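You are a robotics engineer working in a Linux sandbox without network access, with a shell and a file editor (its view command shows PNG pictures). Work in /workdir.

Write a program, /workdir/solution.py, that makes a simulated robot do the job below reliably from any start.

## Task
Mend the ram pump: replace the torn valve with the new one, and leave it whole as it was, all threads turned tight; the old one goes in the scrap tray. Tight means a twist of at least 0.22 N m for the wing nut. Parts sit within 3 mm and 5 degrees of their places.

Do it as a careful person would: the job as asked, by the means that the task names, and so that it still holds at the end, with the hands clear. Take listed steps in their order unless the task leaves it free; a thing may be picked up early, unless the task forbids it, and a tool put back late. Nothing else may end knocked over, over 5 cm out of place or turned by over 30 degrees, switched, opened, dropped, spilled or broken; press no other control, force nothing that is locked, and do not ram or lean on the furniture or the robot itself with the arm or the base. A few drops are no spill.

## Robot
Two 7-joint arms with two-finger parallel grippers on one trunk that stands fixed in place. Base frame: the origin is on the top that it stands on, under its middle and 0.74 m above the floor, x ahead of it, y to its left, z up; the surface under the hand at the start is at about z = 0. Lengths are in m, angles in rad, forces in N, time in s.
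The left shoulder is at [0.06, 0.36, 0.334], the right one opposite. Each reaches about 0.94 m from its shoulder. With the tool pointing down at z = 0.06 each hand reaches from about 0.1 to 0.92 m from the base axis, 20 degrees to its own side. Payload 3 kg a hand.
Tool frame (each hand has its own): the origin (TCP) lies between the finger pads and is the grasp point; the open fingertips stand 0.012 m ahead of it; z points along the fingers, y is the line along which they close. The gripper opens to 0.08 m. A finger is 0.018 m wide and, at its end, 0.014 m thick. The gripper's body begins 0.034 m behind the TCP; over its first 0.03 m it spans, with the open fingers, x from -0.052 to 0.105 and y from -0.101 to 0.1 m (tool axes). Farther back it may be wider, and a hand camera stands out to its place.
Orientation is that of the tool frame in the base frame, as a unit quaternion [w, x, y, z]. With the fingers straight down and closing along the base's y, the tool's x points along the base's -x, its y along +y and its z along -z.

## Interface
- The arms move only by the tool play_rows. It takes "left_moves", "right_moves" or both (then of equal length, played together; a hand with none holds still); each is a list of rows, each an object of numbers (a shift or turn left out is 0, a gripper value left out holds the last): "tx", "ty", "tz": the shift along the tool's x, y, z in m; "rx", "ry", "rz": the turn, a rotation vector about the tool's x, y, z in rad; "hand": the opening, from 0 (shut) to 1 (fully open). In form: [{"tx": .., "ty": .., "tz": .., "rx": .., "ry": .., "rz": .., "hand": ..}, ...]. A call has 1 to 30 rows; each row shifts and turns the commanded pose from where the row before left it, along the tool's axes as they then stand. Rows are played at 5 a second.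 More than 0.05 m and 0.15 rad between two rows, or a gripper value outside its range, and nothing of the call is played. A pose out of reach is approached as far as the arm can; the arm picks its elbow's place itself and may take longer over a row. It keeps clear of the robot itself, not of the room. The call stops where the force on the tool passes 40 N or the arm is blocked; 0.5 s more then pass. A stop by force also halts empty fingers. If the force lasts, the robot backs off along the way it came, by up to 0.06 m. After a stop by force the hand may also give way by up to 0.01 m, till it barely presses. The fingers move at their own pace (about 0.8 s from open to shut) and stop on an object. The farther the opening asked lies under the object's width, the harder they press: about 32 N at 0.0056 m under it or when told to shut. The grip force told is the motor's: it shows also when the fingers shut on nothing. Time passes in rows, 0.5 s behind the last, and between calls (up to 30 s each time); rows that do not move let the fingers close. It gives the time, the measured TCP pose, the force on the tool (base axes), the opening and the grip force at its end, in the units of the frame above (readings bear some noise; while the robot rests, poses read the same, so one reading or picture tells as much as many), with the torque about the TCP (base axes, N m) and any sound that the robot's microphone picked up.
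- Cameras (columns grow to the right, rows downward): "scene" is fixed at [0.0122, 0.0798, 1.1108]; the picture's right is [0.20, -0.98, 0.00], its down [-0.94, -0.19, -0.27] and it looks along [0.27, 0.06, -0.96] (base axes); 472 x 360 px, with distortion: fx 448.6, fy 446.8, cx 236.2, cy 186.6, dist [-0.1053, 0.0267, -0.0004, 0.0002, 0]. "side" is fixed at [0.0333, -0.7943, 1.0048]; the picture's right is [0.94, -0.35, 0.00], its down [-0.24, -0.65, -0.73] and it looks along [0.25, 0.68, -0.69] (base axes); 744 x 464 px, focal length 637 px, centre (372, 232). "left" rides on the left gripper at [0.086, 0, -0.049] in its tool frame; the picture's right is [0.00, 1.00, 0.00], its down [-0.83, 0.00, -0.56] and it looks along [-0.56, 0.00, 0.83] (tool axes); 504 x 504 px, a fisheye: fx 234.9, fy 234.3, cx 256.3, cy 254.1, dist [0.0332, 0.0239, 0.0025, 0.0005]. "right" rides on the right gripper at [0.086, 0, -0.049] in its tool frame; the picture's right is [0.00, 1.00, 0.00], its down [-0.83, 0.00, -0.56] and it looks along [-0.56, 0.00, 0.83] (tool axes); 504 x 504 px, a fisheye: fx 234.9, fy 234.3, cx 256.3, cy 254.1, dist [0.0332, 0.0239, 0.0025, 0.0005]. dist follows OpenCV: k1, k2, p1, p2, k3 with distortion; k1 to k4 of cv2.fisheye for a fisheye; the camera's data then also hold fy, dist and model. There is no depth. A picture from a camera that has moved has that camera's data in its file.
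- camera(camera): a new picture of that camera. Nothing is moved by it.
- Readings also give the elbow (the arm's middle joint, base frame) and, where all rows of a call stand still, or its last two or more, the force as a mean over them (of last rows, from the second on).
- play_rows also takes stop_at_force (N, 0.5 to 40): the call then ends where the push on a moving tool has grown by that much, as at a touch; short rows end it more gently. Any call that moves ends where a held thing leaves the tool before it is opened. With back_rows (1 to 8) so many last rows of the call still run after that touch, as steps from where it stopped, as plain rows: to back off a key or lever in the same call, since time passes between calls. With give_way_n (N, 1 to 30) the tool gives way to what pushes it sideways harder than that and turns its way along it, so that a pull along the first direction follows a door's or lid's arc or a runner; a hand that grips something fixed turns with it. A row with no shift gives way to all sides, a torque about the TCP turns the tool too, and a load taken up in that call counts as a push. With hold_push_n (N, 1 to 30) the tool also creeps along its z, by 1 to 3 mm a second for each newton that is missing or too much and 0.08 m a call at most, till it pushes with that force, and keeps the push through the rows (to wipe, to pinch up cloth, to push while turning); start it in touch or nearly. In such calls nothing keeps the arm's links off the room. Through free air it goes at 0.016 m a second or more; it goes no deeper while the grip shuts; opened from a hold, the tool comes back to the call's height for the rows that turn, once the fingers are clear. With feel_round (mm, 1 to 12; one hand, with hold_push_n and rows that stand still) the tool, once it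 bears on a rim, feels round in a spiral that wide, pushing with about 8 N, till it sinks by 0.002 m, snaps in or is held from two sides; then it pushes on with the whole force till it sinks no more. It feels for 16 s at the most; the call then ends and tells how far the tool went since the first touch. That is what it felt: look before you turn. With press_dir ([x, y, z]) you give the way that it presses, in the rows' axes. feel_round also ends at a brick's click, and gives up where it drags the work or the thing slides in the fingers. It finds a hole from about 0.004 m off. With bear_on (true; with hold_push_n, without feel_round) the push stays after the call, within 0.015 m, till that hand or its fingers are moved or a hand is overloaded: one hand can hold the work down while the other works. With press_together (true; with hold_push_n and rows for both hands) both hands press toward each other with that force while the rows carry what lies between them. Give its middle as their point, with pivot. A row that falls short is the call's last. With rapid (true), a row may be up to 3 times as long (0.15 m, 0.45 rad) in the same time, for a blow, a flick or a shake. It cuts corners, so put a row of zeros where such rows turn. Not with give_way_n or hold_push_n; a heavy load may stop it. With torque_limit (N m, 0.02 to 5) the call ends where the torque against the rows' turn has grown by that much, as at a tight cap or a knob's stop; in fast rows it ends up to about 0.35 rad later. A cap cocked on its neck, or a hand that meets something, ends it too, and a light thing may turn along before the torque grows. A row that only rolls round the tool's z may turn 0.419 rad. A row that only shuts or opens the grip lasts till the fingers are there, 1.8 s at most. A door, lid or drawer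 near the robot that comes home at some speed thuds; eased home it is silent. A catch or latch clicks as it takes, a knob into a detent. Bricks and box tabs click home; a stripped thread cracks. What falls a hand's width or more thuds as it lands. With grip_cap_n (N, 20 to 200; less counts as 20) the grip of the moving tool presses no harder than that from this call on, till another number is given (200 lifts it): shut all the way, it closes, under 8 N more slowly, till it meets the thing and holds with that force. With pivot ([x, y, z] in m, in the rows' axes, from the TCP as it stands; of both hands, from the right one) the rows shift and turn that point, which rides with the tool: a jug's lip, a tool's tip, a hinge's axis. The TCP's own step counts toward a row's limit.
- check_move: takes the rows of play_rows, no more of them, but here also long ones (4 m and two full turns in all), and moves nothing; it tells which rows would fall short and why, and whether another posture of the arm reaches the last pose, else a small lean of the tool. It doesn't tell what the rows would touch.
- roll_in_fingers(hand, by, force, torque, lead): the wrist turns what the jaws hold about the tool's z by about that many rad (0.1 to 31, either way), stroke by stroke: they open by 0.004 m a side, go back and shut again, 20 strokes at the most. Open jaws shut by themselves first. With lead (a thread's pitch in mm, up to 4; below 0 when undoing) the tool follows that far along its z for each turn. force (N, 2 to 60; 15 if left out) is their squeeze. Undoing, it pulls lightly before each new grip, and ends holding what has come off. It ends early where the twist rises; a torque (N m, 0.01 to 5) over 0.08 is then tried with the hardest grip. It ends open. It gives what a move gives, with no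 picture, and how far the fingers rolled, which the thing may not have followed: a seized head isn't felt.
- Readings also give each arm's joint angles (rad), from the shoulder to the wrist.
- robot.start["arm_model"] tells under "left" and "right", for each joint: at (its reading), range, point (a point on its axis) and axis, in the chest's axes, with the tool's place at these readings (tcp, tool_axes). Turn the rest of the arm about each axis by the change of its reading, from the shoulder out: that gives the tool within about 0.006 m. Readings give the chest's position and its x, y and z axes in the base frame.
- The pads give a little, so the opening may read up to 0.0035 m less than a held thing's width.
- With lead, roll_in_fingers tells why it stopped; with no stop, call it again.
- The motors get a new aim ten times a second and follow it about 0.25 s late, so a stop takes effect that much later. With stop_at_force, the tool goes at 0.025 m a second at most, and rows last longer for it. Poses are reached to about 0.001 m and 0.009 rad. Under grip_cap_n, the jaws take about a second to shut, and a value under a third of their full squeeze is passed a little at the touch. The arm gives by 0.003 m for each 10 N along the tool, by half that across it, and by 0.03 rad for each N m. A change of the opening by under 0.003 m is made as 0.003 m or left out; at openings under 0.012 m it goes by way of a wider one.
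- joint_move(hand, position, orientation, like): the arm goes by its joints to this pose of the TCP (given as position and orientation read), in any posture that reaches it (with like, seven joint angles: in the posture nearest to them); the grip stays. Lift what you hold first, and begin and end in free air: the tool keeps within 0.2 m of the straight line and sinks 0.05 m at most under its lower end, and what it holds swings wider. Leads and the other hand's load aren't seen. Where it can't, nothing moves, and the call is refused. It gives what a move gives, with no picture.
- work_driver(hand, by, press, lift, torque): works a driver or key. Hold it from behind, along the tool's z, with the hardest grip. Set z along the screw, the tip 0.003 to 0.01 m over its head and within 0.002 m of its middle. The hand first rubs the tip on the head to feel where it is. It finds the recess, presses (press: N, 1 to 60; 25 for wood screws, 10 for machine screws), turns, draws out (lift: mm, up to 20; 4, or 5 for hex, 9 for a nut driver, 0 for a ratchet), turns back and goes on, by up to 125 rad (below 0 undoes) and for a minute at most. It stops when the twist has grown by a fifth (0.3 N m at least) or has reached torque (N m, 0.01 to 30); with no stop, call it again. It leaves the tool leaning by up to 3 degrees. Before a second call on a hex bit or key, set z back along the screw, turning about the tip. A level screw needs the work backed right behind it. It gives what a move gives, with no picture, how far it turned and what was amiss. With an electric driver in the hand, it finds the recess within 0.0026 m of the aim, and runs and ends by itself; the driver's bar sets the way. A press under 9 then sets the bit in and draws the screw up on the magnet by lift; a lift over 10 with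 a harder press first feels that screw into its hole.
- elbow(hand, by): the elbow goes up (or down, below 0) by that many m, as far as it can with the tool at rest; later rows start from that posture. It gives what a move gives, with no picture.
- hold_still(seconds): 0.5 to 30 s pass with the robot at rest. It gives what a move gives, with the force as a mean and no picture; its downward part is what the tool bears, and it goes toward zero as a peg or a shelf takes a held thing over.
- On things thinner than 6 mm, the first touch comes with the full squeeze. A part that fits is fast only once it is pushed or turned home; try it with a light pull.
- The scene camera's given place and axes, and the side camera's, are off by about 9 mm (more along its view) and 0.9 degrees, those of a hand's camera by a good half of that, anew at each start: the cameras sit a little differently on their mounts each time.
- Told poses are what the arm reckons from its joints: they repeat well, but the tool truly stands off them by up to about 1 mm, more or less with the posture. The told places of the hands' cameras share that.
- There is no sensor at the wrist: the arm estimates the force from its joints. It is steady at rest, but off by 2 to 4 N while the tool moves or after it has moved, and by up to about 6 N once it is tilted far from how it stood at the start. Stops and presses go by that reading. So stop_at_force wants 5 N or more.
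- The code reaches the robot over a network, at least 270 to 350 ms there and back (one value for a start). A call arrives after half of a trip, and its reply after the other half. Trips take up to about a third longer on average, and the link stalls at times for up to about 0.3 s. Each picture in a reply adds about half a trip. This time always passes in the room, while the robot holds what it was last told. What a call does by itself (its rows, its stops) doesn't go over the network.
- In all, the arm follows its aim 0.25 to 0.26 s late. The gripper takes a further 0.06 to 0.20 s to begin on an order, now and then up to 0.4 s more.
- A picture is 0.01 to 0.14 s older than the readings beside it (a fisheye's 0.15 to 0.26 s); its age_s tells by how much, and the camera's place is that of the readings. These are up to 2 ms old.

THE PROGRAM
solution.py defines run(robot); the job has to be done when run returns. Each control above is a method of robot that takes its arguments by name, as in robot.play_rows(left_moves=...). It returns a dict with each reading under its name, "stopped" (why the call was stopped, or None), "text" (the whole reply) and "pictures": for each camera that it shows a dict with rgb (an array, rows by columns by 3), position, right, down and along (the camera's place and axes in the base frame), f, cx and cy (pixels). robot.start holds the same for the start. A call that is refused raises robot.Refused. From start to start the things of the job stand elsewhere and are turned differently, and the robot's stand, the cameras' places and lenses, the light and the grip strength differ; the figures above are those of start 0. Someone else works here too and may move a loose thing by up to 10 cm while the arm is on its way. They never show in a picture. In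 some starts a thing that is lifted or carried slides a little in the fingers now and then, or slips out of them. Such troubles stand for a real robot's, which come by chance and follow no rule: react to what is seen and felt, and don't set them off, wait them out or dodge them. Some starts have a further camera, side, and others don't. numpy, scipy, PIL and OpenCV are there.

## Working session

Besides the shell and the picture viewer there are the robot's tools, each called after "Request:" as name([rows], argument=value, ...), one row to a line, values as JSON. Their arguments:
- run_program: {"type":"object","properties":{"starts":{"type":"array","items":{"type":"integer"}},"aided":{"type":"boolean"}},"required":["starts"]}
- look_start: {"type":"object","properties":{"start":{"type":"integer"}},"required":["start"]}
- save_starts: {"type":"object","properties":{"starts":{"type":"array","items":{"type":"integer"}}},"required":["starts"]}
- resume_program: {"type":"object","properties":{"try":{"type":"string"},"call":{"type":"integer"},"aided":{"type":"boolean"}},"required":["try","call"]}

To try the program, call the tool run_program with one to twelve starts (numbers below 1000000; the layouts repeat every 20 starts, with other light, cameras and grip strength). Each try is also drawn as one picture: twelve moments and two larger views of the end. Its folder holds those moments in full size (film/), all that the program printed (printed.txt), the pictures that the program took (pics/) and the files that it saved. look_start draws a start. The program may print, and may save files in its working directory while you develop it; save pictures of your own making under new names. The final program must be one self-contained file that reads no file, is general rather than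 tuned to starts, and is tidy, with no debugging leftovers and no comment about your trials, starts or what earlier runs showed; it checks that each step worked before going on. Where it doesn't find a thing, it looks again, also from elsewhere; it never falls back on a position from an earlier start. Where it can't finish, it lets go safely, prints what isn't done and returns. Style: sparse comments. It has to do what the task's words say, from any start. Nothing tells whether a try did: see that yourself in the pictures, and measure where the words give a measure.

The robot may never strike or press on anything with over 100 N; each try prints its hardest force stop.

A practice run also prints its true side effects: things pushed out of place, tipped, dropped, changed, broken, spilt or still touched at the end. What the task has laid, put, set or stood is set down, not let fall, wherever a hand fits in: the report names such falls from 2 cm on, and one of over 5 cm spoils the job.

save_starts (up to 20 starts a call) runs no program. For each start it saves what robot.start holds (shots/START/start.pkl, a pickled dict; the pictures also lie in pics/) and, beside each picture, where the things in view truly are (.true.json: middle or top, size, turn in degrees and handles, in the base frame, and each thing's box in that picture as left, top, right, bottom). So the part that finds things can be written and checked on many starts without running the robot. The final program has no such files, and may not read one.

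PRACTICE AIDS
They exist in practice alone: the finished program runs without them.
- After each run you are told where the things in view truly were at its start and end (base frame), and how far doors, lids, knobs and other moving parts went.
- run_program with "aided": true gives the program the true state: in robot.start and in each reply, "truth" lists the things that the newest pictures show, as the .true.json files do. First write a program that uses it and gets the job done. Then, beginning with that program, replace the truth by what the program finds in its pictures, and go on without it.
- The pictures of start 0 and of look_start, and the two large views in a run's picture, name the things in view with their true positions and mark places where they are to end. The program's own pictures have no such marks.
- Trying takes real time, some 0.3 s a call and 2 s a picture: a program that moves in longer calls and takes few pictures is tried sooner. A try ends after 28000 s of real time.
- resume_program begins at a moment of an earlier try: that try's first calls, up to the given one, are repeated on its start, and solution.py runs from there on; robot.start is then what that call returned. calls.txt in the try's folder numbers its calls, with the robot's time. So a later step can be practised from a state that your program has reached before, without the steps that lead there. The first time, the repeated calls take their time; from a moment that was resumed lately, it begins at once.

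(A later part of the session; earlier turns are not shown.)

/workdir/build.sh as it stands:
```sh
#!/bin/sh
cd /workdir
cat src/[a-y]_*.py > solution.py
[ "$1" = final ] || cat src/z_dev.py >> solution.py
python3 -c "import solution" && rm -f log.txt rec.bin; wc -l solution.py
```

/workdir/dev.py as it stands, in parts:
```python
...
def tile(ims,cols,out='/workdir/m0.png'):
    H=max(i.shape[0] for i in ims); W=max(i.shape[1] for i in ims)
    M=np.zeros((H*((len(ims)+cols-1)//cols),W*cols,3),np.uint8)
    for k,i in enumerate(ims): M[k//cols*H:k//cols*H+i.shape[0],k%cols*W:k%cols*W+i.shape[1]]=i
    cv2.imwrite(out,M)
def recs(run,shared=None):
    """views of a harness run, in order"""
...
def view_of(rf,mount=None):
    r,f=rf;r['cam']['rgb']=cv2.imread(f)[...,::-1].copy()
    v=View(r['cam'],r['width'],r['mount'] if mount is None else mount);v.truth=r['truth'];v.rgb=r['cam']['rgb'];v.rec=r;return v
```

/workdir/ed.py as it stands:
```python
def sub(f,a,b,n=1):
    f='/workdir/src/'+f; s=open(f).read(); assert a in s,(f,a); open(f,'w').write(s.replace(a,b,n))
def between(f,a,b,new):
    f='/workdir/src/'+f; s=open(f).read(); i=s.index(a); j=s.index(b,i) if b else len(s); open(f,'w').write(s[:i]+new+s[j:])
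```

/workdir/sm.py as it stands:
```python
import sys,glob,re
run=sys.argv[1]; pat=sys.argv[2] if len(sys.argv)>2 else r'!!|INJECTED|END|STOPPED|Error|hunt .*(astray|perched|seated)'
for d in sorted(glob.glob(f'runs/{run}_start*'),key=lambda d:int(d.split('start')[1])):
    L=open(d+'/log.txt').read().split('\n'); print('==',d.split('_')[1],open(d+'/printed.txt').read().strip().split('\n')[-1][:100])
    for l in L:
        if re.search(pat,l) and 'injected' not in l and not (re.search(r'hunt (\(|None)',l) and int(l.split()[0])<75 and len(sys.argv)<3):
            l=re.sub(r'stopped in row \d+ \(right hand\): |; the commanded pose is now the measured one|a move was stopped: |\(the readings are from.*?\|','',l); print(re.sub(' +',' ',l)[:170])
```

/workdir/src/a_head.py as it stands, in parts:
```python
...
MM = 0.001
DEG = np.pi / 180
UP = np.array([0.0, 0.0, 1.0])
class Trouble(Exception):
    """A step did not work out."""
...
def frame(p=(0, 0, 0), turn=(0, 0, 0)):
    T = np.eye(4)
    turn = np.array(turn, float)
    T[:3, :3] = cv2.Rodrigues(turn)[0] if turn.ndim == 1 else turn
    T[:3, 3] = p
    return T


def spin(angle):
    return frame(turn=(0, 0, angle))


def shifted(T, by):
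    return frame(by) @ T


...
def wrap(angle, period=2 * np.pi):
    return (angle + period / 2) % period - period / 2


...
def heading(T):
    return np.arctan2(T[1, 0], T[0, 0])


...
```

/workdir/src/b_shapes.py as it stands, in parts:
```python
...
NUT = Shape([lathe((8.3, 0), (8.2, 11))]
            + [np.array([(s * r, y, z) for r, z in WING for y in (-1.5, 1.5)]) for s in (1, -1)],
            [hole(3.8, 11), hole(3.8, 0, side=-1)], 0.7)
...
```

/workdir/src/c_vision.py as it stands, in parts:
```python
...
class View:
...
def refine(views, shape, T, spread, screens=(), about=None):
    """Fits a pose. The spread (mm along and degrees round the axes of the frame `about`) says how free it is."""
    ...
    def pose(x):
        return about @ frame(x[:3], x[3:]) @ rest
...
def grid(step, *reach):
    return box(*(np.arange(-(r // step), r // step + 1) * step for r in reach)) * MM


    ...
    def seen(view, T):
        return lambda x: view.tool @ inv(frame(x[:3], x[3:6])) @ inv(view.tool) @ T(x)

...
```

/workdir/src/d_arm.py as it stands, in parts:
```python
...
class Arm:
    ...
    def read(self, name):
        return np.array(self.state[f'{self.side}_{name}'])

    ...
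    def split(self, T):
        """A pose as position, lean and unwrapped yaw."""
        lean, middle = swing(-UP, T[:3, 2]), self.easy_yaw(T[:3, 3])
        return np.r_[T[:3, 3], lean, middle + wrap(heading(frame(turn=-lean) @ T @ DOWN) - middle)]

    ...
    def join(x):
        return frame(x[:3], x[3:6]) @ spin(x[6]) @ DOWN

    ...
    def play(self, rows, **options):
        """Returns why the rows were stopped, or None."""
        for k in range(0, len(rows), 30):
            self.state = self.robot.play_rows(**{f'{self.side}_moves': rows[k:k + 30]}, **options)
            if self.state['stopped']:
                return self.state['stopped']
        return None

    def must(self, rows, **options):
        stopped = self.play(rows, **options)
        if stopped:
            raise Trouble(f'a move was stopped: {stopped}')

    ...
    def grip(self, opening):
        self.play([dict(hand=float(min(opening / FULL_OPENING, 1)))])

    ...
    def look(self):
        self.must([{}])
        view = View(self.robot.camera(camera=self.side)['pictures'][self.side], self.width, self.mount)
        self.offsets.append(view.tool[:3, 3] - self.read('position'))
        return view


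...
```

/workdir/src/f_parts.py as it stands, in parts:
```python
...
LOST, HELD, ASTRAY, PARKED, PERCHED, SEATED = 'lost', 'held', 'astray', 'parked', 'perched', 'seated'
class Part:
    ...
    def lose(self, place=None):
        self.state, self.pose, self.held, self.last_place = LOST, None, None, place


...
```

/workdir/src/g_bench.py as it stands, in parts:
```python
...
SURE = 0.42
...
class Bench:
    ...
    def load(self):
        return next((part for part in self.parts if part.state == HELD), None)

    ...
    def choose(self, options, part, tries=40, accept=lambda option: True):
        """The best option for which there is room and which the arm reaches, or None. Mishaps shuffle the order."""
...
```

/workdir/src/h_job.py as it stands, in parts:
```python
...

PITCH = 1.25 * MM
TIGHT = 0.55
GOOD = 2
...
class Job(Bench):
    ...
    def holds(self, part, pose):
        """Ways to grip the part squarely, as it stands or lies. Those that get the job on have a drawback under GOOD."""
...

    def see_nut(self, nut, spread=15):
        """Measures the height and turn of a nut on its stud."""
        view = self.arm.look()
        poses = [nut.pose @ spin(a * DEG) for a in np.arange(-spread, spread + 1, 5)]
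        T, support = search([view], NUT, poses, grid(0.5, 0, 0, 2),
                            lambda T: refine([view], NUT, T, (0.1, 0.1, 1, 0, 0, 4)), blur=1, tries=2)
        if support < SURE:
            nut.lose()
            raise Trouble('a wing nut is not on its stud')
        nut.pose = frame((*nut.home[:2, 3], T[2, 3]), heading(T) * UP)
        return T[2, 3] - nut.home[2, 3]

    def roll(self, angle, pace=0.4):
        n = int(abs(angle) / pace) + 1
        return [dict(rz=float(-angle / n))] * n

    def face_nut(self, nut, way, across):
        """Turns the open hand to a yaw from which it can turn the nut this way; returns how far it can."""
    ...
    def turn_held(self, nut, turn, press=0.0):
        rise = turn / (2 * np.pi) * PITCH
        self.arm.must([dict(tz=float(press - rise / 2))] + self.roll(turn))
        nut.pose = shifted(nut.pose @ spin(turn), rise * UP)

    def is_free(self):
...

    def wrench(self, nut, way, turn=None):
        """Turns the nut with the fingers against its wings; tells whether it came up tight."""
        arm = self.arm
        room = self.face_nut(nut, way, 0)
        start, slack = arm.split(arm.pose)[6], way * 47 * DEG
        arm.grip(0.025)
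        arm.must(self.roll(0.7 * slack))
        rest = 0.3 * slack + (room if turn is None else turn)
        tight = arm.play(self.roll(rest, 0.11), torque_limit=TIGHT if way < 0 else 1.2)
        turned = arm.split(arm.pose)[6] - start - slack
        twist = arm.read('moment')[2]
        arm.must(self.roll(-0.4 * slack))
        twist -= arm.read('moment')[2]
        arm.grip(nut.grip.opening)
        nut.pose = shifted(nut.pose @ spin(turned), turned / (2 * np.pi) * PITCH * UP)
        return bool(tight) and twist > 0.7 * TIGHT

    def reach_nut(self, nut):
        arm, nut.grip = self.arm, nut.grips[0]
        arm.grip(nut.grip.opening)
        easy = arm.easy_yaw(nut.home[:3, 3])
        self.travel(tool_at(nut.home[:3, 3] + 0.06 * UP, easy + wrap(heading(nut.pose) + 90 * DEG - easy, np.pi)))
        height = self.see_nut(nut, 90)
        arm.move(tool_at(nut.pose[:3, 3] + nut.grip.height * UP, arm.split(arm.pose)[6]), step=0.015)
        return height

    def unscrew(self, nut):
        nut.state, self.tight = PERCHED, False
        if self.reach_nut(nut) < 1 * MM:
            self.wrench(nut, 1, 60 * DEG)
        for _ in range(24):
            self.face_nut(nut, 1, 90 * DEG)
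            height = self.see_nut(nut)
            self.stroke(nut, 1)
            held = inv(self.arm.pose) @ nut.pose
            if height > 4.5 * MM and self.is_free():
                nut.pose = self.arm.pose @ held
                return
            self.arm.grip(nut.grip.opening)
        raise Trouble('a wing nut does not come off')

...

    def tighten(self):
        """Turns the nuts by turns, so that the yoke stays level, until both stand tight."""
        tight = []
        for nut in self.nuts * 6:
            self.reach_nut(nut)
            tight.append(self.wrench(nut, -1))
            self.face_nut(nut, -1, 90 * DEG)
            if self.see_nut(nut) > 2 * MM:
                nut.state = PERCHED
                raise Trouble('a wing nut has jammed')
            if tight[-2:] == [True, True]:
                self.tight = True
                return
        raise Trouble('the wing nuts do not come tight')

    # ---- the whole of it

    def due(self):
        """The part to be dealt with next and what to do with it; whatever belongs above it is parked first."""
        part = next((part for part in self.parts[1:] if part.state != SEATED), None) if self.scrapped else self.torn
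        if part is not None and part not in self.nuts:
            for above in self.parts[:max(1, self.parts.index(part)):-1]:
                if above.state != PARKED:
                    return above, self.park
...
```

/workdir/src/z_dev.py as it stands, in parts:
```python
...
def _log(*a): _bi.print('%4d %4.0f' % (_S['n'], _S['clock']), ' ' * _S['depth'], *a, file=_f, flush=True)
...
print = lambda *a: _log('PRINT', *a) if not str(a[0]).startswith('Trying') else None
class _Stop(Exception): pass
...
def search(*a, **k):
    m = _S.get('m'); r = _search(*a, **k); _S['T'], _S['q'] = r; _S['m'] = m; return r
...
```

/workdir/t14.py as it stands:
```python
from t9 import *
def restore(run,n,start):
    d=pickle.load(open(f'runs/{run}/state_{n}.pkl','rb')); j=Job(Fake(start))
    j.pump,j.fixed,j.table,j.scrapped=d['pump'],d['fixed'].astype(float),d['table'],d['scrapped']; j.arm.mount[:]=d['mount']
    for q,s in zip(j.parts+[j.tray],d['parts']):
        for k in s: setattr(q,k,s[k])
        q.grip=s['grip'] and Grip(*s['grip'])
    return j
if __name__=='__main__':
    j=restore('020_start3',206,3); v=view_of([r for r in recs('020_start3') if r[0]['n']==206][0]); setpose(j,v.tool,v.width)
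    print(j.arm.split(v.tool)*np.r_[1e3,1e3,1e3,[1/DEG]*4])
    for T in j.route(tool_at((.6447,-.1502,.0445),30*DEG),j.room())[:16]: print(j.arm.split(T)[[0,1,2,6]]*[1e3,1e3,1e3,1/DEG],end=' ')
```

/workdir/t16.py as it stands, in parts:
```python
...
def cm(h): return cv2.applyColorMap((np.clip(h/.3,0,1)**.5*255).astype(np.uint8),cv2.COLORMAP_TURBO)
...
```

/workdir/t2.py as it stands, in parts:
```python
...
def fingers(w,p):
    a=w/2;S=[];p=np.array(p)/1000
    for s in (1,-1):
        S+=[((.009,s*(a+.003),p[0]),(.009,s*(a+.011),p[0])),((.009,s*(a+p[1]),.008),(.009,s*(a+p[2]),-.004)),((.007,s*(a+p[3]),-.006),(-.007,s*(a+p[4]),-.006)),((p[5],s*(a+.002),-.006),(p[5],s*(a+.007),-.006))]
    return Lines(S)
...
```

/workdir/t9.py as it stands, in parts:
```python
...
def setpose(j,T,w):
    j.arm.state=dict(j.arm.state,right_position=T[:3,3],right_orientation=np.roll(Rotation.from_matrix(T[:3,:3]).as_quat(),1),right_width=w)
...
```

```bash
cd /workdir && cat > then.py <<'EOF'
arm=self.arm
def hub(nut,way,limit,steps=0,arm=arm,self=self):
    self.reach_nut(nut); y0=heading(nut.pose)
    room=self.face_nut(nut,way,0); start=arm.split(arm.pose)[6]
    arm.grip(0); _log('closed',arm.width,arm.read('grip_force'),arm.read('force'),arm.read('moment'),'room %.0f'%(room/DEG))
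    st=None
    if limit: st=arm.play(self.roll(np.clip(room,-1.6,1.6),.11),torque_limit=limit)
    t1=arm.split(arm.pose)[6]-start; out=[]
    for k in range(steps):
        s=arm.play(self.roll(way*2*DEG)); out.append('%.0f:%.2f/%.1f%s'%((arm.split(arm.pose)[6]-start)/DEG,-way*arm.read('moment')[2],arm.width*1e3,'S' if s else ''))
    turned=arm.split(arm.pose)[6]-start
    arm.grip(.056); nut.pose=nut.pose@spin(turned); self.face_nut(nut,-1,90*DEG); self.see_nut(nut,45)
    _log('HUB',self.nuts.index(nut),way,'stop',bool(st),'hand %.0f then %.0f nut %.0f'%(t1/DEG,turned/DEG,wrap(heading(nut.pose)-y0)/DEG),' '.join(out),[(t['yaw'],t['foot_top_z'][0]) for t in _S['now'] if t['name']=='wing nut'])
    return st
for k in range(5):
    for nut in self.nuts: hub(nut,-1,.55)
for nut in self.nuts: hub(nut,-1,0,5)
for nut in self.nuts: hub(nut,1,0,8)
raise _Stop()
EOF
echo '{"state":"/workdir/runs/026_start120/state_846.pkl","then":"/workdir/then.py"}' > cfg.json; ./build.sh; ls runs/026_start120 | head -50 | tr '\n' ' '; sed -n 844,848p runs/026_start120/calls.txt | cut -c1-150
```

```text
1594 solution.py
calls.txt film film.png log.txt pics printed.txt rec.bin solution.py state_1079.pkl state_1159.pkl state_195.pkl state_208.pkl state_334.pkl state_347.pkl state_359.pkl state_371.pkl state_387.pkl state_400.pkl state_414.pkl state_448.pkl state_467.pkl state_481.pkl state_500.pkl state_520.pkl state_540.pkl state_558.pkl state_575.pkl state_595.pkl state_614.pkl state_67.pkl state_718.pkl state_735.pkl state_846.pkl 844 1274.0 s play_rows
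845 1275.1 s play_rows
846 1275.6 s camera
847 1276.9 s play_rows
848 1277.5 s check_move
```

Request:
resume_program(try="026_start120", call=846, aided=true)

```text
start 120: the program ran to its end; ended at 1624 s after 261 calls; force stops 0; side effects: none; picture: runs/031_start120/film.png
truly, at the start (base frame, m): new valve middle [0.263, 0.118, 0.011], turned -72.0 degrees; air dome middle [0.37, 0.12, 0.132], turned -90.0 degrees; yoke bar middle [0.37, 0.12, 0.187], turned -90.0 degrees; wing nut middle [0.37, 0.175, 0.202], turned -90.0 degrees; wing nut middle [0.37, 0.065, 0.202], turned -90.0 degrees; ram scrap top [0.316, -0.123, 0.004], turned -68.0 degrees; leaflet middle [0.551, 0.42, 0.133], turned -79.0 degrees; tin oiler middle [0.5, -0.08, 0.088], turned -86.0 degrees
truly, at the end (base frame, m): air dome middle [0.37, 0.121, 0.132], turned -89.0 degrees; yoke bar middle [0.37, 0.12, 0.187], turned -90.0 degrees; wing nut middle [0.37, 0.175, 0.202], turned -95.0 degrees; wing nut middle [0.37, 0.065, 0.202], turned -143.0 degrees; torn valve middle [0.317, -0.123, 0.015], turned -79.0 degrees; ram scrap top [0.316, -0.123, 0.004], turned -68.0 degrees; leaflet middle [0.551, 0.42, 0.133], turned -79.0 degrees; tin oiler middle [0.5, -0.08, 0.088], turned -86.0 degrees; scrap tray middle [0.316, -0.123, 0.014], turned -68.0 degrees
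```

```bash
cd /workdir && cut -c1-260 runs/031_start120/log.txt | grep -v see_nut
```

```text
   0    0  J [  62   38   45  192  -21   87 -221]
 856 1289  closed 0.0158 43.9 [-3.1  0.3 -0.6] [-0.  -0.2  0.2] room -90
 857 1294  . {'torque_limit': 0.55} z206.7 F [0.0, 0.5, -0.7] Mz 0.02 w 0.0158 
 863 1301  HUB 0 -1 stop False hand -90 then -90 nut -91  [(105.0, 0.193), (9.0, 0.192)]
 874 1316  closed 0.0158 44.2 [-5.1 -0.7 -0.1] [ 0.2 -0.3  0.1] room -90
 875 1320  . {'torque_limit': 0.55} z206.9 F [-5.8, -1.6, 1.0] Mz -0.02 w 0.0158 
 880 1326  HUB 1 -1 stop False hand -90 then -90 nut -91  [(15.0, 0.192), (9.0, 0.192)]
 890 1338  closed 0.0158 44.3 [-2.7  0.   1.2] [ 0.2 -0.3  0. ] room -180
 891 1342  . {'torque_limit': 0.55} z206.9 F [0.9, 5.0, -0.2] Mz -0.1 w 0.0158 
 896 1348  HUB 0 -1 stop False hand -92 then -92 nut -92  [(15.0, 0.192), (-83.0, 0.192)]
 906 1362  closed 0.0158 43.9 [-1.6 -1.2  0.6] [ 0.3 -0.3  0.2] room -180
 907 1366  . {'torque_limit': 0.55} z206.8 F [-3.5, 1.9, 1.2] Mz 0.13 w 0.0158 
 912 1372  HUB 1 -1 stop False hand -92 then -92 nut -92  [(-76.0, 0.192), (-83.0, 0.192)]
 925 1387  closed 0.0158 43.8 [0.6 1.1 1.1] [ 0.1 -0.4  0.1] room -88
 926 1392  . {'torque_limit': 0.55} z206.6 F [-2.4, 0.3, 0.9] Mz 0.19 w 0.0154 stopped in row 12 (right hand): the torque grew by the amount asked
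 932 1399  HUB 0 -1 stop True hand -70 then -70 nut -40  [(-76.0, 0.192), (-123.0, 0.192)]
 942 1414  closed 0.0158 44.1 [-4.5 -0.9  0.6] [ 0.  -0.6 -0. ] room -88
 943 1416  . {'torque_limit': 0.55} z206.5 F [-1.2, 0.2, 0.5] Mz -0.1 w 0.015 stopped in row 6 (right hand): the torque grew by the amount asked
 949 1423  HUB 1 -1 stop True hand -29 then -29 nut -6  [(-81.0, 0.192), (-123.0, 0.192)]
 959 1437  closed 0.0158 43.7 [-3.   1.8  0.4] [-0.2 -0.2  0.1] room -228
 960 1440  . {'torque_limit': 0.55} z206.9 F [-1.4, 1.7, 0.5] Mz 0.24 w 0.0154 stopped in row 9 (right hand): the torque grew by the amount asked
 965 1445  HUB 0 -1 stop True hand -46 then -46 nut -15  [(-81.0, 0.192), (-138.0, 0.192)]
 976 1460  closed 0.0158 44.2 [-1.7  0.4  0.5] [ 0.3 -0.4  0.1] room -83
 977 1463  . {'torque_limit': 0.55} z206.7 F [-1.9, 0.0, -0.5] Mz 0.31 w 0.0154 stopped in row 8 (right hand): the torque grew by the amount asked
 982 1468  HUB 1 -1 stop True hand -40 then -40 nut -9  [(-90.0, 0.192), (-138.0, 0.192)]
 992 1483  closed 0.0158 44.3 [ 1.5 -0.4  0.7] [ 0.1 -0.   0.3] room -213
 993 1485  . {'torque_limit': 0.55} z206.7 F [-1.1, -1.3, 1.7] Mz 0.12 w 0.0154 stopped in row 8 (right hand): the torque grew by the amount asked
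 998 1490  HUB 0 -1 stop True hand -35 then -35 nut -6  [(-90.0, 0.192), (-143.0, 0.192)]
1010 1507  closed 0.0158 43.9 [ 0.7  1.6 -0.3] [0. 0. 0.] room -75
1011 1509  . {'torque_limit': 0.55} z206.8 F [-0.9, 1.7, 0.7] Mz 0.02 w 0.0154 stopped in row 7 (right hand): the torque grew by the amount asked
1016 1514  HUB 1 -1 stop True hand -37 then -37 nut -5  [(-95.0, 0.192), (-143.0, 0.192)]
1026 1528  closed 0.0158 44.2 [-1.9  0.1  0.8] [ 0.5 -0.2  0.1] room -208
1037 1540  HUB 0 -1 stop False hand 0 then -10 nut -0 -2:0.23/15.8 -4:0.25/15.8 -6:0.30/15.8 -8:0.08/15.6 -10:0.12/15.6 [(-95.0, 0.192), (-143.0, 0.192)]
1047 1554  closed 0.0158 43.8 [-2.7  0.6  1.3] [ 0.  -0.2 -0.1] room -69
1057 1565  HUB 1 -1 stop False hand -0 then -10 nut -0 -2:0.20/15.8 -4:0.09/15.8 -6:0.18/15.8 -8:0.30/15.8 -10:0.04/15.6 [(-95.0, 0.192), (-143.0, 0.192)]
1067 1578  closed 0.0158 44.1 [-2.5  1.3  0.1] [ 0.2 -0.4  0. ] room 153
1081 1593  HUB 0 1 stop False hand 0 then 16 nut 0 2:0.09/15.8 4:0.08/15.8 6:0.03/15.8 8:-0.22/15.8 10:0.13/15.6 12:-0.27/15.4 14:0.01/15.4 16:-0.29/15.2 [(-95.0, 0.192), (-143.0, 0.192)]
1094 1609  closed 0.0158 44.3 [-2.9  0.  -0.3] [ 0.1 -0.5  0.1] room 110
1107 1623  HUB 1 1 stop False hand 0 then 16 nut -0 2:0.19/15.8 4:0.27/15.8 6:-0.05/15.8 8:-0.03/15.8 10:0.15/15.6 12:-0.02/15.6 14:0.02/15.4 16:-0.10/15.2 [(-95.0, 0.192), (-143.0, 0.192)]
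1107 1623  STOPPED by harness
1107 1623  END cpu 5
```

```bash
cd /workdir && cat > then.py <<'EOF'
arm=self.arm
def hub(nut,way,limit,steps=0,arm=arm,self=self):
    self.reach_nut(nut); y0=heading(nut.pose)
    room=self.face_nut(nut,way,0); start=arm.split(arm.pose)[6]
    arm.grip(0)
    st=None
    if limit: st=arm.play(self.roll(np.clip(room,-2.1,2.1),.11),torque_limit=limit)
    else: arm.play(self.roll(way*18*DEG,.11))
    t1=arm.split(arm.pose)[6]-start; out=[]
    for k in range(steps):
        s=arm.play(self.roll(way*2*DEG)); out.append('%.0f:%.2f/%.1f%s'%((arm.split(arm.pose)[6]-start)/DEG,-way*arm.read('moment')[2],arm.width*1e3,'S' if s else ''))
    turned=arm.split(arm.pose)[6]-start
    arm.grip(.056); nut.pose=nut.pose@spin(turned); self.face_nut(nut,-1,90*DEG); self.see_nut(nut,45)
    _log('HUB',self.nuts.index(nut),way,'stop',bool(st),'hand %.0f then %.0f nut %.0f'%(t1/DEG,turned/DEG,wrap(heading(nut.pose)-y0)/DEG),' '.join(out),[(t['yaw'],t['foot_top_z'][0]) for t in _S['now'] if t['name']=='wing nut'])
    return bool(st)
r=[]
for nut in self.nuts*8:
    r.append(hub(nut,-1,.8))
    if r[-4:]==[True]*4: break
for nut in self.nuts: hub(nut,-1,0,11)
for nut in self.nuts: hub(nut,1,0,14)
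raise _Stop()
EOF
./build.sh
```

```text
1594 solution.py
```

Request:
resume_program(try="026_start120", call=846, aided=true)

```text
start 120: the program ran to its end; ended at 1601 s after 251 calls; force stops 0; side effects: none; picture: runs/032_start120/film.png
truly, at the start (base frame, m): new valve middle [0.263, 0.118, 0.011], turned -72.0 degrees; air dome middle [0.37, 0.12, 0.132], turned -90.0 degrees; yoke bar middle [0.37, 0.12, 0.187], turned -90.0 degrees; wing nut middle [0.37, 0.175, 0.202], turned -90.0 degrees; wing nut middle [0.37, 0.065, 0.202], turned -90.0 degrees; ram scrap top [0.316, -0.123, 0.004], turned -68.0 degrees; leaflet middle [0.551, 0.42, 0.133], turned -79.0 degrees; tin oiler middle [0.5, -0.08, 0.088], turned -86.0 degrees
truly, at the end (base frame, m): air dome middle [0.37, 0.121, 0.132], turned -89.0 degrees; yoke bar middle [0.37, 0.12, 0.187], turned -90.0 degrees; wing nut middle [0.37, 0.175, 0.202], turned -107.0 degrees; wing nut middle [0.37, 0.065, 0.202], turned -138.0 degrees; torn valve middle [0.317, -0.123, 0.015], turned -79.0 degrees; ram scrap top [0.316, -0.123, 0.004], turned -68.0 degrees; leaflet middle [0.551, 0.42, 0.133], turned -79.0 degrees; tin oiler middle [0.5, -0.08, 0.088], turned -86.0 degrees; scrap tray middle [0.316, -0.123, 0.014], turned -68.0 degrees
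```

```bash
cd /workdir && cut -c1-400 runs/032_start120/log.txt | grep -v see_nut
```

```text
   0    0  J [  62   38   45  192  -21   87 -221]
 858 1293  . {'torque_limit': 0.8} z207.1 F [-0.4, 0.5, -1.2] Mz 0.14 w 0.0158 
 863 1298  HUB 0 -1 stop False hand -90 then -90 nut -90  [(105.0, 0.193), (10.0, 0.192)]
 874 1316  . {'torque_limit': 0.8} z207.2 F [-1.5, 0.4, 2.2] Mz 0.09 w 0.0158 
 879 1321  HUB 1 -1 stop False hand -90 then -90 nut -89  [(15.0, 0.192), (10.0, 0.192)]
 893 1342  . {'torque_limit': 0.8} z206.7 F [-5.0, -0.3, -0.2] Mz -0.07 w 0.0158 
 898 1348  HUB 0 -1 stop False hand -121 then -121 nut -122  [(15.0, 0.192), (-111.0, 0.192)]
 909 1366  . {'torque_limit': 0.8} z207.0 F [-1.6, 1.2, -1.3] Mz 0.24 w 0.015 
 915 1372  HUB 1 -1 stop False hand -120 then -120 nut -97  [(-81.0, 0.192), (-111.0, 0.192)]
 926 1390  . {'torque_limit': 0.8} z206.6 F [-1.6, -0.7, 0.1] Mz 0.25 w 0.0154 stopped in row 11 (right hand): the torque grew by the amount asked
 931 1396  HUB 0 -1 stop True hand -58 then -58 nut -27  [(-81.0, 0.192), (-138.0, 0.192)]
 942 1414  . {'torque_limit': 0.8} z207.2 F [-1.0, -1.7, -0.1] Mz 0.18 w 0.0156 stopped in row 11 (right hand): the torque grew by the amount asked
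 948 1421  HUB 1 -1 stop True hand -58 then -58 nut -25  [(-105.0, 0.192), (-138.0, 0.192)]
 959 1436  . {'torque_limit': 0.8} z207.4 F [0.1, 4.0, 0.2] Mz 0.04 w 0.0154 stopped in row 8 (right hand): the torque grew by the amount asked
 964 1441  HUB 0 -1 stop True hand -38 then -38 nut -7  [(-105.0, 0.192), (-145.0, 0.192)]
 975 1457  . {'torque_limit': 0.8} z206.9 F [-3.1, 0.3, 0.1] Mz 0.05 w 0.0156 stopped in row 8 (right hand): the torque grew by the amount asked
 981 1464  HUB 1 -1 stop True hand -40 then -40 nut -8  [(-114.0, 0.192), (-145.0, 0.192)]
1008 1496  HUB 0 -1 stop False hand -18 then -38 nut -3 -20:-0.01/15.0 -22:0.16/15.0 -24:0.42/15.0 -25:0.39/15.2 -27:0.28/15.2 -29:0.25/15.4 -31:0.45/15.4 -33:0.52/15.6 -34:0.85/15.8 -36:0.94/16.1 -38:0.99/16.3 [(-114.0, 0.192), (-148.0, 0.192)]
1035 1529  HUB 1 -1 stop False hand -18 then -38 nut -5 -20:0.03/15.0 -22:0.15/15.0 -24:0.15/15.0 -25:0.44/15.2 -28:0.40/15.2 -29:0.24/15.4 -31:0.32/15.4 -33:0.44/15.6 -34:0.68/15.8 -36:0.97/16.1 -38:1.04/16.3 [(-118.0, 0.192), (-148.0, 0.192)]
1066 1565  HUB 0 1 stop False hand 18 then 45 nut 11 20:-0.13/15.2 21:0.01/15.0 23:0.24/15.0 25:0.43/15.2 27:0.47/15.2 29:0.51/15.2 31:0.50/15.4 33:0.61/15.6 35:0.58/15.8 36:1.04/15.8 38:0.92/16.1 40:0.86/16.1 42:0.66/16.1 45:0.60/16.1 [(-118.0, 0.192), (-138.0, 0.192)]
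1097 1600  HUB 1 1 stop False hand 18 then 45 nut 12 20:-0.11/15.2 22:-0.03/15.0 23:0.02/15.0 25:0.33/15.2 27:0.27/15.2 29:0.29/15.2 31:0.04/15.4 33:0.23/15.6 35:0.54/15.8 37:0.51/15.8 39:0.46/15.8 41:0.66/15.8 43:0.68/15.8 45:0.49/15.8 [(-107.0, 0.192), (-138.0, 0.192)]
1097 1600  STOPPED by harness
1097 1600  END cpu 5
```

```bash
cd /workdir && python3 - <<'EOF'
from ed import *
between('h_job.py','    def see_nut(','    def roll(','''    def see_nut(self, nut, spread=15):
        """Measures the turn of a nut on its stud, and returns its height. Its pose keeps a running mean of that."""
        view = self.arm.look()
        poses = [nut.pose @ spin(a * DEG) for a in np.arange(-spread, spread + 1, 5)]
        T, support = search([view], NUT, poses, grid(0.5, 0, 0, 2),
                            lambda T: refine([view], NUT, T, (0.1, 0.1, 1, 0, 0, 4)), blur=1, tries=2)
        if support < SURE:
            nut.lose()
            raise Trouble('a wing nut is not on its stud')
        z = nut.pose[2, 3] + LEAD * wrap(heading(T) - heading(nut.pose), np.pi)
        nut.pose = frame((*nut.home[:2, 3], z + 0.2 * (T[2, 3] - z)), heading(T) * UP)
        return T[2, 3] - nut.home[2, 3]

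''')
sub('h_job.py','PITCH = 1.25 * MM\nTIGHT = 0.55','LEAD = 1.25 * MM / (2 * np.pi)\nTIGHT = 0.6')
sub('h_job.py','''        rise = turn / (2 * np.pi) * PITCH
        self.arm.must([dict(tz=float(press - rise / 2))] + self.roll(turn))
        nut.pose = shifted(nut.pose @ spin(turn), rise * UP)
''','''        self.arm.must([dict(tz=float(press - LEAD * turn / 2))] + self.roll(turn))
        nut.pose = shifted(nut.pose @ spin(turn), LEAD * turn * UP)
''')
between('h_job.py','    def wrench(','    def reach_nut(','''    def wrench(self, nut, turn, torque):
        """Turns the nut by its hub; where that slips, the wings bear on the fingers. Tells whether the torque came up."""
        arm, way = self.arm, np.sign(turn)
        room = self.face_nut(nut, way, 0)
        arm.grip(0)
        if abs(arm.width - 0.016) > 3 * MM:
            raise Trouble('the fingers missed a wing nut')
        start = arm.split(arm.pose)[6]
        stopped = arm.play(self.roll(way * min(abs(turn), abs(room)), 0.11), torque_limit=torque)
        turned = arm.split(arm.pose)[6] - start
        nut.pose = shifted(nut.pose @ spin(turned), LEAD * turned * UP)
        arm.grip(nut.grip.opening)
        self.face_nut(nut, way, 90 * DEG)
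        return 'torque' in (stopped or '')

''')
between('h_job.py','    def tighten(','    # ---- the whole','''    def tighten(self):
        """Turns the nuts by turns, keeping the yoke level, until each has twice over stood the torque."""
        pair, tight = sorted(self.nuts, key=lambda nut: -nut.pose[2, 3]), []
        for nut, other in (pair, pair[::-1]) * 10:
            self.reach_nut(nut)
            ahead = (nut.pose - other.pose)[2, 3] / LEAD
            tight.append(self.wrench(nut, -max(ahead, 0) - 50 * DEG, TIGHT))
            if self.see_nut(nut, 45) > 2 * MM:
                nut.state = PERCHED
                raise Trouble('a wing nut has jammed')
            if tight[-4:] == [True] * 4:
                self.tight = True
                return
        raise Trouble('the wing nuts do not come tight')

''')
sub('h_job.py','''            self.wrench(nut, 1, 60 * DEG)
''','''            self.wrench(nut, 90 * DEG, 2.5 * TIGHT)
            self.see_nut(nut, 45)
''')
EOF
python3 sm.py 026 'NOTHING' | head -20; sed -n '1,400p' runs/026_start130/log.txt | grep -v "see_nut\|close_on\|is_free\| J " | cut -c1-190 | tail -70
```

```text
== start120 
== start121 
== start122 
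== start124 
== start125 
== start126 
== start128 
== start129 
== start130 
== start131 
  51   75  > hunt scrap tray
  67   97   locate True q0.81 at (264.0 -150.1 -0.9 y119 t0.1) TRUE-est [-2.   0.2  0.9] tilt 0/0
  67   97  hunt (264.0 -150.2 0.3 y119 t0.0) astray TRUE-est [-2.   0.2 -0.3] tilt 0/0
  69  104  !! UNWIND [ 41 -56  12 228   7 141  51] None
  69  104  > take_off wing nut
  80  125   . {'torque_limit': 1.2} z207.0 F [1.8, -1.3, 1.0] Mz -0.04 w 0.0252 
  82  128   wrench False y-30.0 Mz 0.01
 209  309   check_hold held(0.7 -0.1 14.4 lean -0.2 0.1) q0.69 alt 0.71 held(-1.1 -0.3 15.6 lean 0.9 0.0) ok w39.1 TRUE-est [-1.5  0.1 -1.2] tilt 1/0
 209  309  > park wing nut
 210  309   choose [ 570.2 -239.3   14.7    0.2   -0.     0.    60. ] open 56 db 1.2
 215  320   check_hold held(0.9 0.1 14.4 lean -0.1 0.1) q0.65 alt 0.65 held(-0.2 0.4 14.7 lean 1.1 0.1) ok w39.1 TRUE-est [-0.2  1.3 -0.7] tilt 1/0
 216  323   . {'stop_at_force': 6} z18.3 F [0.9, -1.2, -2.2] Mz 0.13 w 0.0391 
 217  325   . {'stop_at_force': 6} z15.4 F [1.7, -1.0, -1.2] Mz 0.12 w 0.0391 stopped in row 5 TOUCH
 221  329   confirm wing nut q0.60 TRUE-est [-0.1  0.4  0.2] tilt 0/0
 221  329  park (570.1 -238.4 0.3 y-28 t0.0)
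 221  329  > take_off wing nut
 232  348   . {'torque_limit': 1.2} z207.1 F [1.0, -0.1, -1.3] Mz 0.0 w 0.0253 
 234  350   wrench False y-29.8 Mz 0.01
 358  524   check_hold held(0.6 0.3 14.9 lean -0.2 -0.1) q0.70 alt 0.71 held(-0.4 -0.1 15.3 lean 1.0 0.1) ok w39.1 TRUE-est [-1.4  0.1 -0.7] tilt 1/0
 358  524  > park wing nut
 359  524   choose [ 555.6 -344.8   15.2    0.    -0.2    0.    45. ] open 56 db 1.2
 365  536   check_hold held(0.8 0.2 14.9 lean -0.1 -0.1) q0.65 alt 0.66 held(-2.1 0.2 16.8 lean 0.8 -0.1) ok w39.0 TRUE-est [ 0.6  0.5 -0.6] tilt 0/0
 366  540   . {'stop_at_force': 6} z18.8 F [1.8, -0.4, -1.2] Mz 0.1 w 0.039 
 367  542   . {'stop_at_force': 6} z15.7 F [2.0, -0.4, -1.4] Mz 0.1 w 0.039 stopped in row 7 TOUCH
 371  546   confirm wing nut q0.63 TRUE-est [0.1 0.8 0.2] tilt 0/0
 371  546  park (555.9 -344.8 0.3 y136 t0.0)
 371  546  > take_off yoke
 379  560   . {'stop_at_force': 8} z195.5 F [1.4, -0.2, -1.4] Mz 0.15 w 0.0499 
 387  569   check_hold held(-0.5 0.0 13.9 lean 0.1 0.2) q0.74 alt 0.75 held(-0.8 0.0 13.6 lean 0.3 0.2) ok w29.7 TRUE-est [-0.6  0.3 -0.2] tilt 0/0
 387  569  > park yoke
 388  569   choose [ 449.6 -420.3   14.1    0.1    0.2   -0.    30. ] open 50 db 1.4
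 395  582   check_hold held(-0.5 0.0 13.9 lean 0.1 0.2) q0.62 alt 0.62 held(-0.4 0.1 14.1 lean 0.0 0.1) ok w29.7 TRUE-est [-0.2  0.4 -0.5] tilt 0/0
 396  585   . {'stop_at_force': 6} z18.6 F [0.0, 0.0, -4.8] Mz 0.17 w 0.0297 
 397  588   . {'stop_at_force': 6} z14.5 F [-0.5, -0.6, -4.6] Mz 0.11 w 0.0297 stopped in row 8 TOUCH
 401  592   confirm yoke q0.65 TRUE-est [-0.1  1.  -0.3] tilt 0/0
 401  592  park (451.1 -420.0 0.3 y-150 t0.0)
 401  592  > take_off air dome
 406  605   . {'stop_at_force': 8} z163.6 F [0.3, -1.6, -1.1] Mz 0.0 w 0.0796 
 414  614   check_hold held(0.4 0.0 91.9 lean 0.1 -0.1) q0.68 alt 0.68 held(0.2 -0.0 91.1 lean 0.5 0.1) ok w56.9 TRUE-est [-0.1  0.8 -0.4] tilt 0/0
 414  614  > park air dome
 415  614   choose [ 405.2 -254.4   92.1   -0.1   -0.     0.    60. ] open 80 db 1.1
 421  624   check_hold held(-0.1 -0.0 91.8 lean 0.3 -0.1) q0.64 alt 0.66 held(-0.1 -0.2 91.2 lean 0.7 0.2) ok w56.9 TRUE-est [-0.6  0.3 -0.9] tilt 0/0
 422  628   . {'stop_at_force': 6} z97.0 F [1.6, -1.7, -4.7] Mz 0.24 w 0.0569 
 423  630   . {'stop_at_force': 6} z92.5 F [1.7, -0.6, -5.8] Mz 0.12 w 0.0569 stopped in row 8 TOUCH
 427  634   confirm air dome q0.63 TRUE-est [-0.5 -0.5 -0.3] tilt 0/0
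 427  634  park (401.5 -252.5 0.3 y-85 t0.0)
 427  634  > take_off torn valve
 436  649   . {'stop_at_force': 8} z88.8 F [0.5, -0.3, -1.7] Mz 0.2 w 0.0362 
 444  658   check_hold held(0.2 0.0 19.6 lean 0.2 -0.1) q0.46 alt 0.46 held(0.4 0.0 18.5 lean 2.2 -0.2) ok w15.1 TRUE-est [-0.3 -0.1  0.7] tilt 1/0
 444  658  > discard torn valve
 445  658   choose [ 249.7 -124.1   27.8  -13.    -7.5    0.   120. ] open 36 db 0.1
 451  668   confirm scrap tray q0.72 TRUE-est [-0.6  0.3 -0.3] tilt 0/0
 455  671   confirm scrap tray q0.71 TRUE-est [-0.   0.9 -0.3] tilt 0/0
 457  673   check_hold held(-0.1 -0.0 19.6 lean 0.3 -0.1) q0.49 alt 0.49 held(-0.1 0.4 19.2 lean 2.5 -0.0) ok w15.1 TRUE-est [-0.2 -0.   0.3] tilt 14/15
 458  677   . {'stop_at_force': 6} z31.7 F [1.1, -0.2, -0.5] Mz 0.22 w 0.0151 
 459  680   . {'stop_at_force': 6} z27.3 F [0.1, -1.4, 1.1] Mz 0.2 w 0.0151 stopped in row 7 TOUCH
 480  705   locate True q0.60 at (250.0 -129.4 4.5 y-0 t0.5) TRUE-est [-0.1  0.5 -0.4] tilt 0/1
 480  705  > pick_up new valve
 480  705   choose None
 510  705   choose None
 510  705   > drag new valve
 540  705    choose None
 540  705  PRINT Giving up: the hand cannot get at the new valve
 541  734  PRINT Not done: the new valve is astray, not in its place
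 541  734  PRINT Not done: the air dome is parked, not in its place
 541  734  PRINT Not done: the yoke is parked, not in its place
 541  734  PRINT Not done: the wing nut is parked, not in its place
 541  734  PRINT Not done: the wing nut is parked, not in its place
 541  734  PRINT Not done: the wing nuts are not tightened
 541  734  END cpu 25
```

```bash
cd /workdir && head -12 runs/026_start130/log.txt | cut -c1-200; cat t9.py t16.py; sed -n 478,484p runs/026_start130/calls.txt; ls runs/026_start130/state*; python3 - <<'EOF'
import json,glob
for s in range(20):
    f=glob.glob(f'/workdir/shots/{s}/pics/*scene*.true.json') or glob.glob(f'/workdir/shots/{s}/*scene*.true.json')
    if not f: print(s,'none'); continue
    d=json.load(open(f[0])); d=d if isinstance(d,list) else d.get('things',d)
    print(s,[(t['name'][:9],[round(x*1e3) for x in t.get('centre',t.get('top'))[:2]]) for t in d if t['name'] in('new valve','air dome','scrap tray','tin oiler')])
EOF
```

```text
   0    0  J [ 51 -32  17 205   5 140  67]
  34   50  find_pump (270.6 119.6 0.3 y-90 t0.0)
  34   50  > hunt new valve
  51   75   locate True q0.82 at (108.2 117.8 1.0 y-0 t1.1) TRUE-est [-1.1  0.  -0.9] tilt 0/1
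  51   75  hunt (108.2 117.9 0.3 y-0 t0.0) astray TRUE-est [-1.2  0.1 -0.2] tilt 0/0
  51   75  > hunt scrap tray
  67   97   locate True q0.81 at (264.0 -150.1 -0.9 y119 t0.1) TRUE-est [-2.   0.2  0.9] tilt 0/0
  67   97  hunt (264.0 -150.2 0.3 y119 t0.0) astray TRUE-est [-2.   0.2 -0.3] tilt 0/0
  67   97  J [-16 -72 120 292 101  81  62]
  69  104  !! UNWIND [ 41 -56  12 228   7 141  51] None
  69  104  > take_off wing nut
  74  114   see_nut h-0.18 y-90.1 q0.71 TRUE-est [-0.7  0.4 -0.6] tilt 0/0
from dev import *
np.set_printoptions(precision=0,suppress=True,linewidth=220)
class Fake:
    def __init__(s,n): s.start=pickle.load(open(f'shots/{n}/start.pkl','rb'))
    def check_move(s,**k): assert len(k['right_moves'])<=30; return {}
def setpose(j,T,w):
    j.arm.state=dict(j.arm.state,right_position=T[:3,3],right_orientation=np.roll(Rotation.from_matrix(T[:3,:3]).as_quat(),1),right_width=w)
def job(run,n):
    R=recs(run); k=[i for i,r in enumerate(R) if 'take_stock' not in r[0]['stack']][0]; m=R[k][0]['mount']; V=[view_of(r,m) for r in R[:k]]
    j=Job(Fake(n)); p=R[k][0]['pump']; sc=[match(V[:9],CASTING,T,[(PUMP,T)],blur=1)[0] for T in (p,p@spin(np.pi))]
    p=(p,p@spin(np.pi))[int(np.argmax(sc))]; print(run,np.round(np.array(sc)*100),round(heading(p)/DEG),end=' ')
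    j.find_pump=lambda:(setattr(j,'pump',p),V[:9])[1]
    def hunt(part,views):
        part.pose=R[k][0]['tray'] if part is j.tray else R[k][0]['parts'][5][1]; part.state=ASTRAY
        import itertools as it
        print('rank',[i for i,q in enumerate(it.islice(j.leads(part,views),2)) if apart(q,part.pose[:3,3])<.02] if 0 else '',end='')
        return V[9:] if part is j.tray else []
    j.hunt=hunt; j.take_stock(); return j
if __name__=='__main__':
  ims=[]
  for n in (1,2,3,4,6,9,10,11):
    j=job('019_start%d'%n,n); ways=[]; t0=time.time()
    for part in (*j.nuts[::-1],j.yoke,j.dome,j.torn):
        part.grip=part.grips[0]; T=tool_at(apply(part.pose,part.grip.height*UP),j.pump_yaw(part)); part.held=inv(T)@part.pose; part.state=HELD
        setpose(j,shifted(T,(part.lead+.012+(.0075 if part in j.nuts else 0))*UP),part.grip.span)
        if part is j.torn: opts=[Option(T,part.grip,4*abs(x)) for x in (0,-.025,.025) for T in j.stances(part,apply(j.tray.pose,(x,0,.004)))]
        else: opts=[Option(T,part.grip,6*tilt(T@part.held)+c) for pl,c in j.parking(part,T[:3,3]) for T in j.stances(part,pl)]
        g=j.choose(opts,part).pose; r=j.route(shifted(g,.03*UP),j.room()); ways.append(np.array([T[:3,3] for T in r]))
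        print(round(norm(j.arm.split(g)[3:6])/DEG),'z%d'%(ways[-1][:,2].max()*1e3),end=', ')
        part.pose=g@part.held;part.held=None;part.state=PARKED
    o=j.choose([*j.holds(j.fresh),*j.pinches(j.fresh)],j.fresh); print('fresh',o and round(o.drawback,1),'%.0fs'%(time.time()-t0))
    im=cv2.applyColorMap((np.clip(j.room().heights/.3,0,1)**.5*255).astype(np.uint8),cv2.COLORMAP_TURBO)
    for w in ways: cv2.polylines(im,[np.stack(cell(w)[::-1],1).astype(np.int32)],False,(255,255,255))
    ims.append(im[::-1,::-1])
  tile(ims,4)
from t14 import *
import sys
def stock(run,n=13):
    R=recs(run); V=[view_of(r,R[9][0]['mount']) for r in R[:n]]; j=Job(Fake(0)); j.pump=R[9][0]['pump']; j.table=j.pump[2,3]
    T={t['name']:t for v in V for t in v.truth}
    return j,V,T
def cm(h): return cv2.applyColorMap((np.clip(h/.3,0,1)**.5*255).astype(np.uint8),cv2.COLORMAP_TURBO)
if __name__=='__main__':
  ims=[]
  for n in (0,6,10,11,9,4):
    j,V,T=stock('023_start%d'%n); j.chart(V[:9])
    for h in (carve(V[:9]),j.fixed):
        im=cm(h)
        for k in ('ram scrap','scrap tray','tin oiler','leaflet'):
            if k in T: cv2.drawMarker(im,tuple(int(c) for c in cell(pos(T[k]))[::-1]),(255,255,255),0,8)
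        ims.append(im[::-1,::-1])
  tile(ims,4)
478 704.2 s play_rows
479 705.2 s play_rows
480 705.7 s camera
481 709.1 s check_move
482 709.4 s check_move
483 709.8 s check_move
484 710.2 s check_move
runs/026_start130/state_209.pkl
runs/026_start130/state_221.pkl
runs/026_start130/state_358.pkl
runs/026_start130/state_371.pkl
runs/026_start130/state_387.pkl
runs/026_start130/state_401.pkl
runs/026_start130/state_414.pkl
runs/026_start130/state_427.pkl
runs/026_start130/state_444.pkl
runs/026_start130/state_480.pkl
runs/026_start130/state_67.pkl
0 [('new valve', [263, 118]), ('air dome', [370, 120]), ('tin oiler', [500, -80])]
1 [('new valve', [264, -103]), ('air dome', [370, 70]), ('tin oiler', [500, -130])]
2 [('new valve', [217, -65]), ('air dome', [370, 70]), ('tin oiler', [500, -130])]
3 [('new valve', [142, 106]), ('air dome', [320, 170])]
4 [('new valve', [206, 55]), ('air dome', [320, 70]), ('tin oiler', [450, -130])]
5 [('new valve', [215, -79]), ('air dome', [320, 20]), ('tin oiler', [450, -180])]
6 [('new valve', [285, -195]), ('air dome', [370, 120]), ('tin oiler', [500, -80]), ('scrap tra', [431, -223])]
7 [('new valve', [200, -44]), ('air dome', [270, 220]), ('tin oiler', [400, 20])]
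8 [('new valve', [241, 16]), ('air dome', [370, 120]), ('tin oiler', [500, -80])]
9 [('new valve', [401, -44]), ('air dome', [270, 70])]
10 [('new valve', [107, 118]), ('air dome', [270, 120]), ('tin oiler', [400, -80])]
11 [('new valve', [474, 162]), ('air dome', [370, 170]), ('tin oiler', [500, -30])]
12 [('new valve', [363, -119]), ('air dome', [320, 70])]
13 [('new valve', [132, -74]), ('air dome', [270, 120]), ('tin oiler', [400, -80])]
14 [('new valve', [338, -36]), ('air dome', [320, 170]), ('tin oiler', [450, -30]), ('scrap tra', [422, -184])]
15 [('new valve', [308, -49]), ('air dome', [370, 170])]
16 [('new valve', [256, -68]), ('air dome', [370, 120]), ('tin oiler', [500, -80])]
17 [('new valve', [146, 92]), ('air dome', [320, 170]), ('tin oiler', [450, -30])]
18 [('new valve', [164, 152]), ('air dome', [320, 170]), ('tin oiler', [450, -30])]
19 [('new valve', [210, 111]), ('air dome', [320, 120]), ('tin oiler', [450, -80])]
```

View /workdir/runs/026_start130/pics/000_scene.png

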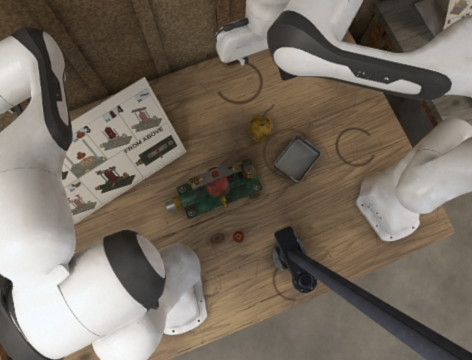

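```bash
cd /workdir && grep -n " J " runs/026_start130/log.txt | tail -2; cat > t20.py <<'EOF'
from t16 import *
j=restore('026_start130',480,10); R=recs('026_start130'); v=view_of([r for r in R if r[0]['n']==480][0]); setpose(j,v.tool,v.width)
print(j.arm.split(v.tool)*np.r_[1e3,1e3,1e3,[1/DEG]*4], j.arm.shoulder)
part=j.fresh; seen=[]
def acc(o): seen.append(o); return False
j.choose([o for o in j.holds(part,part.pose)],part,60,acc)
for o in seen: print(j.arm.split(o.pose)*np.r_[1e3,1e3,1e3,[1/DEG]*4],o.drawback)
tile([cm(j.room().heights)[::-1,::-1]],1)
EOF
python3 t20.py; grep -l "" runs/0[12]*_start10/log.txt | while read f; do echo $f; grep -A3 "pick_up new valve" $f | head -5 | cut -c1-150; done
```

```text
128: 444  658  J [ 65  31  49 230 -27  57  39]
137: 480  705  J [ 24 -27  79 298  53  39  95]
[ 257. -121.  120.    1.   -0.    0.  -25.] [ 0. -0.  0.]
[108. 118.  22. -50. -13.   0. 105.] 2
[108. 118.  23. -41. -11.   0. 105.] 2
[108. 118.  22. -45. -26.   0. 120.] 2
[108. 118.  23. -42.   0.   0.  90.] 2
[108. 118.  22. -52.   0.   0.  90.] 2
runs/013_start10/log.txt
runs/019_start10/log.txt
runs/020_start10/log.txt
runs/022_start10/log.txt
runs/023_start10/log.txt
```

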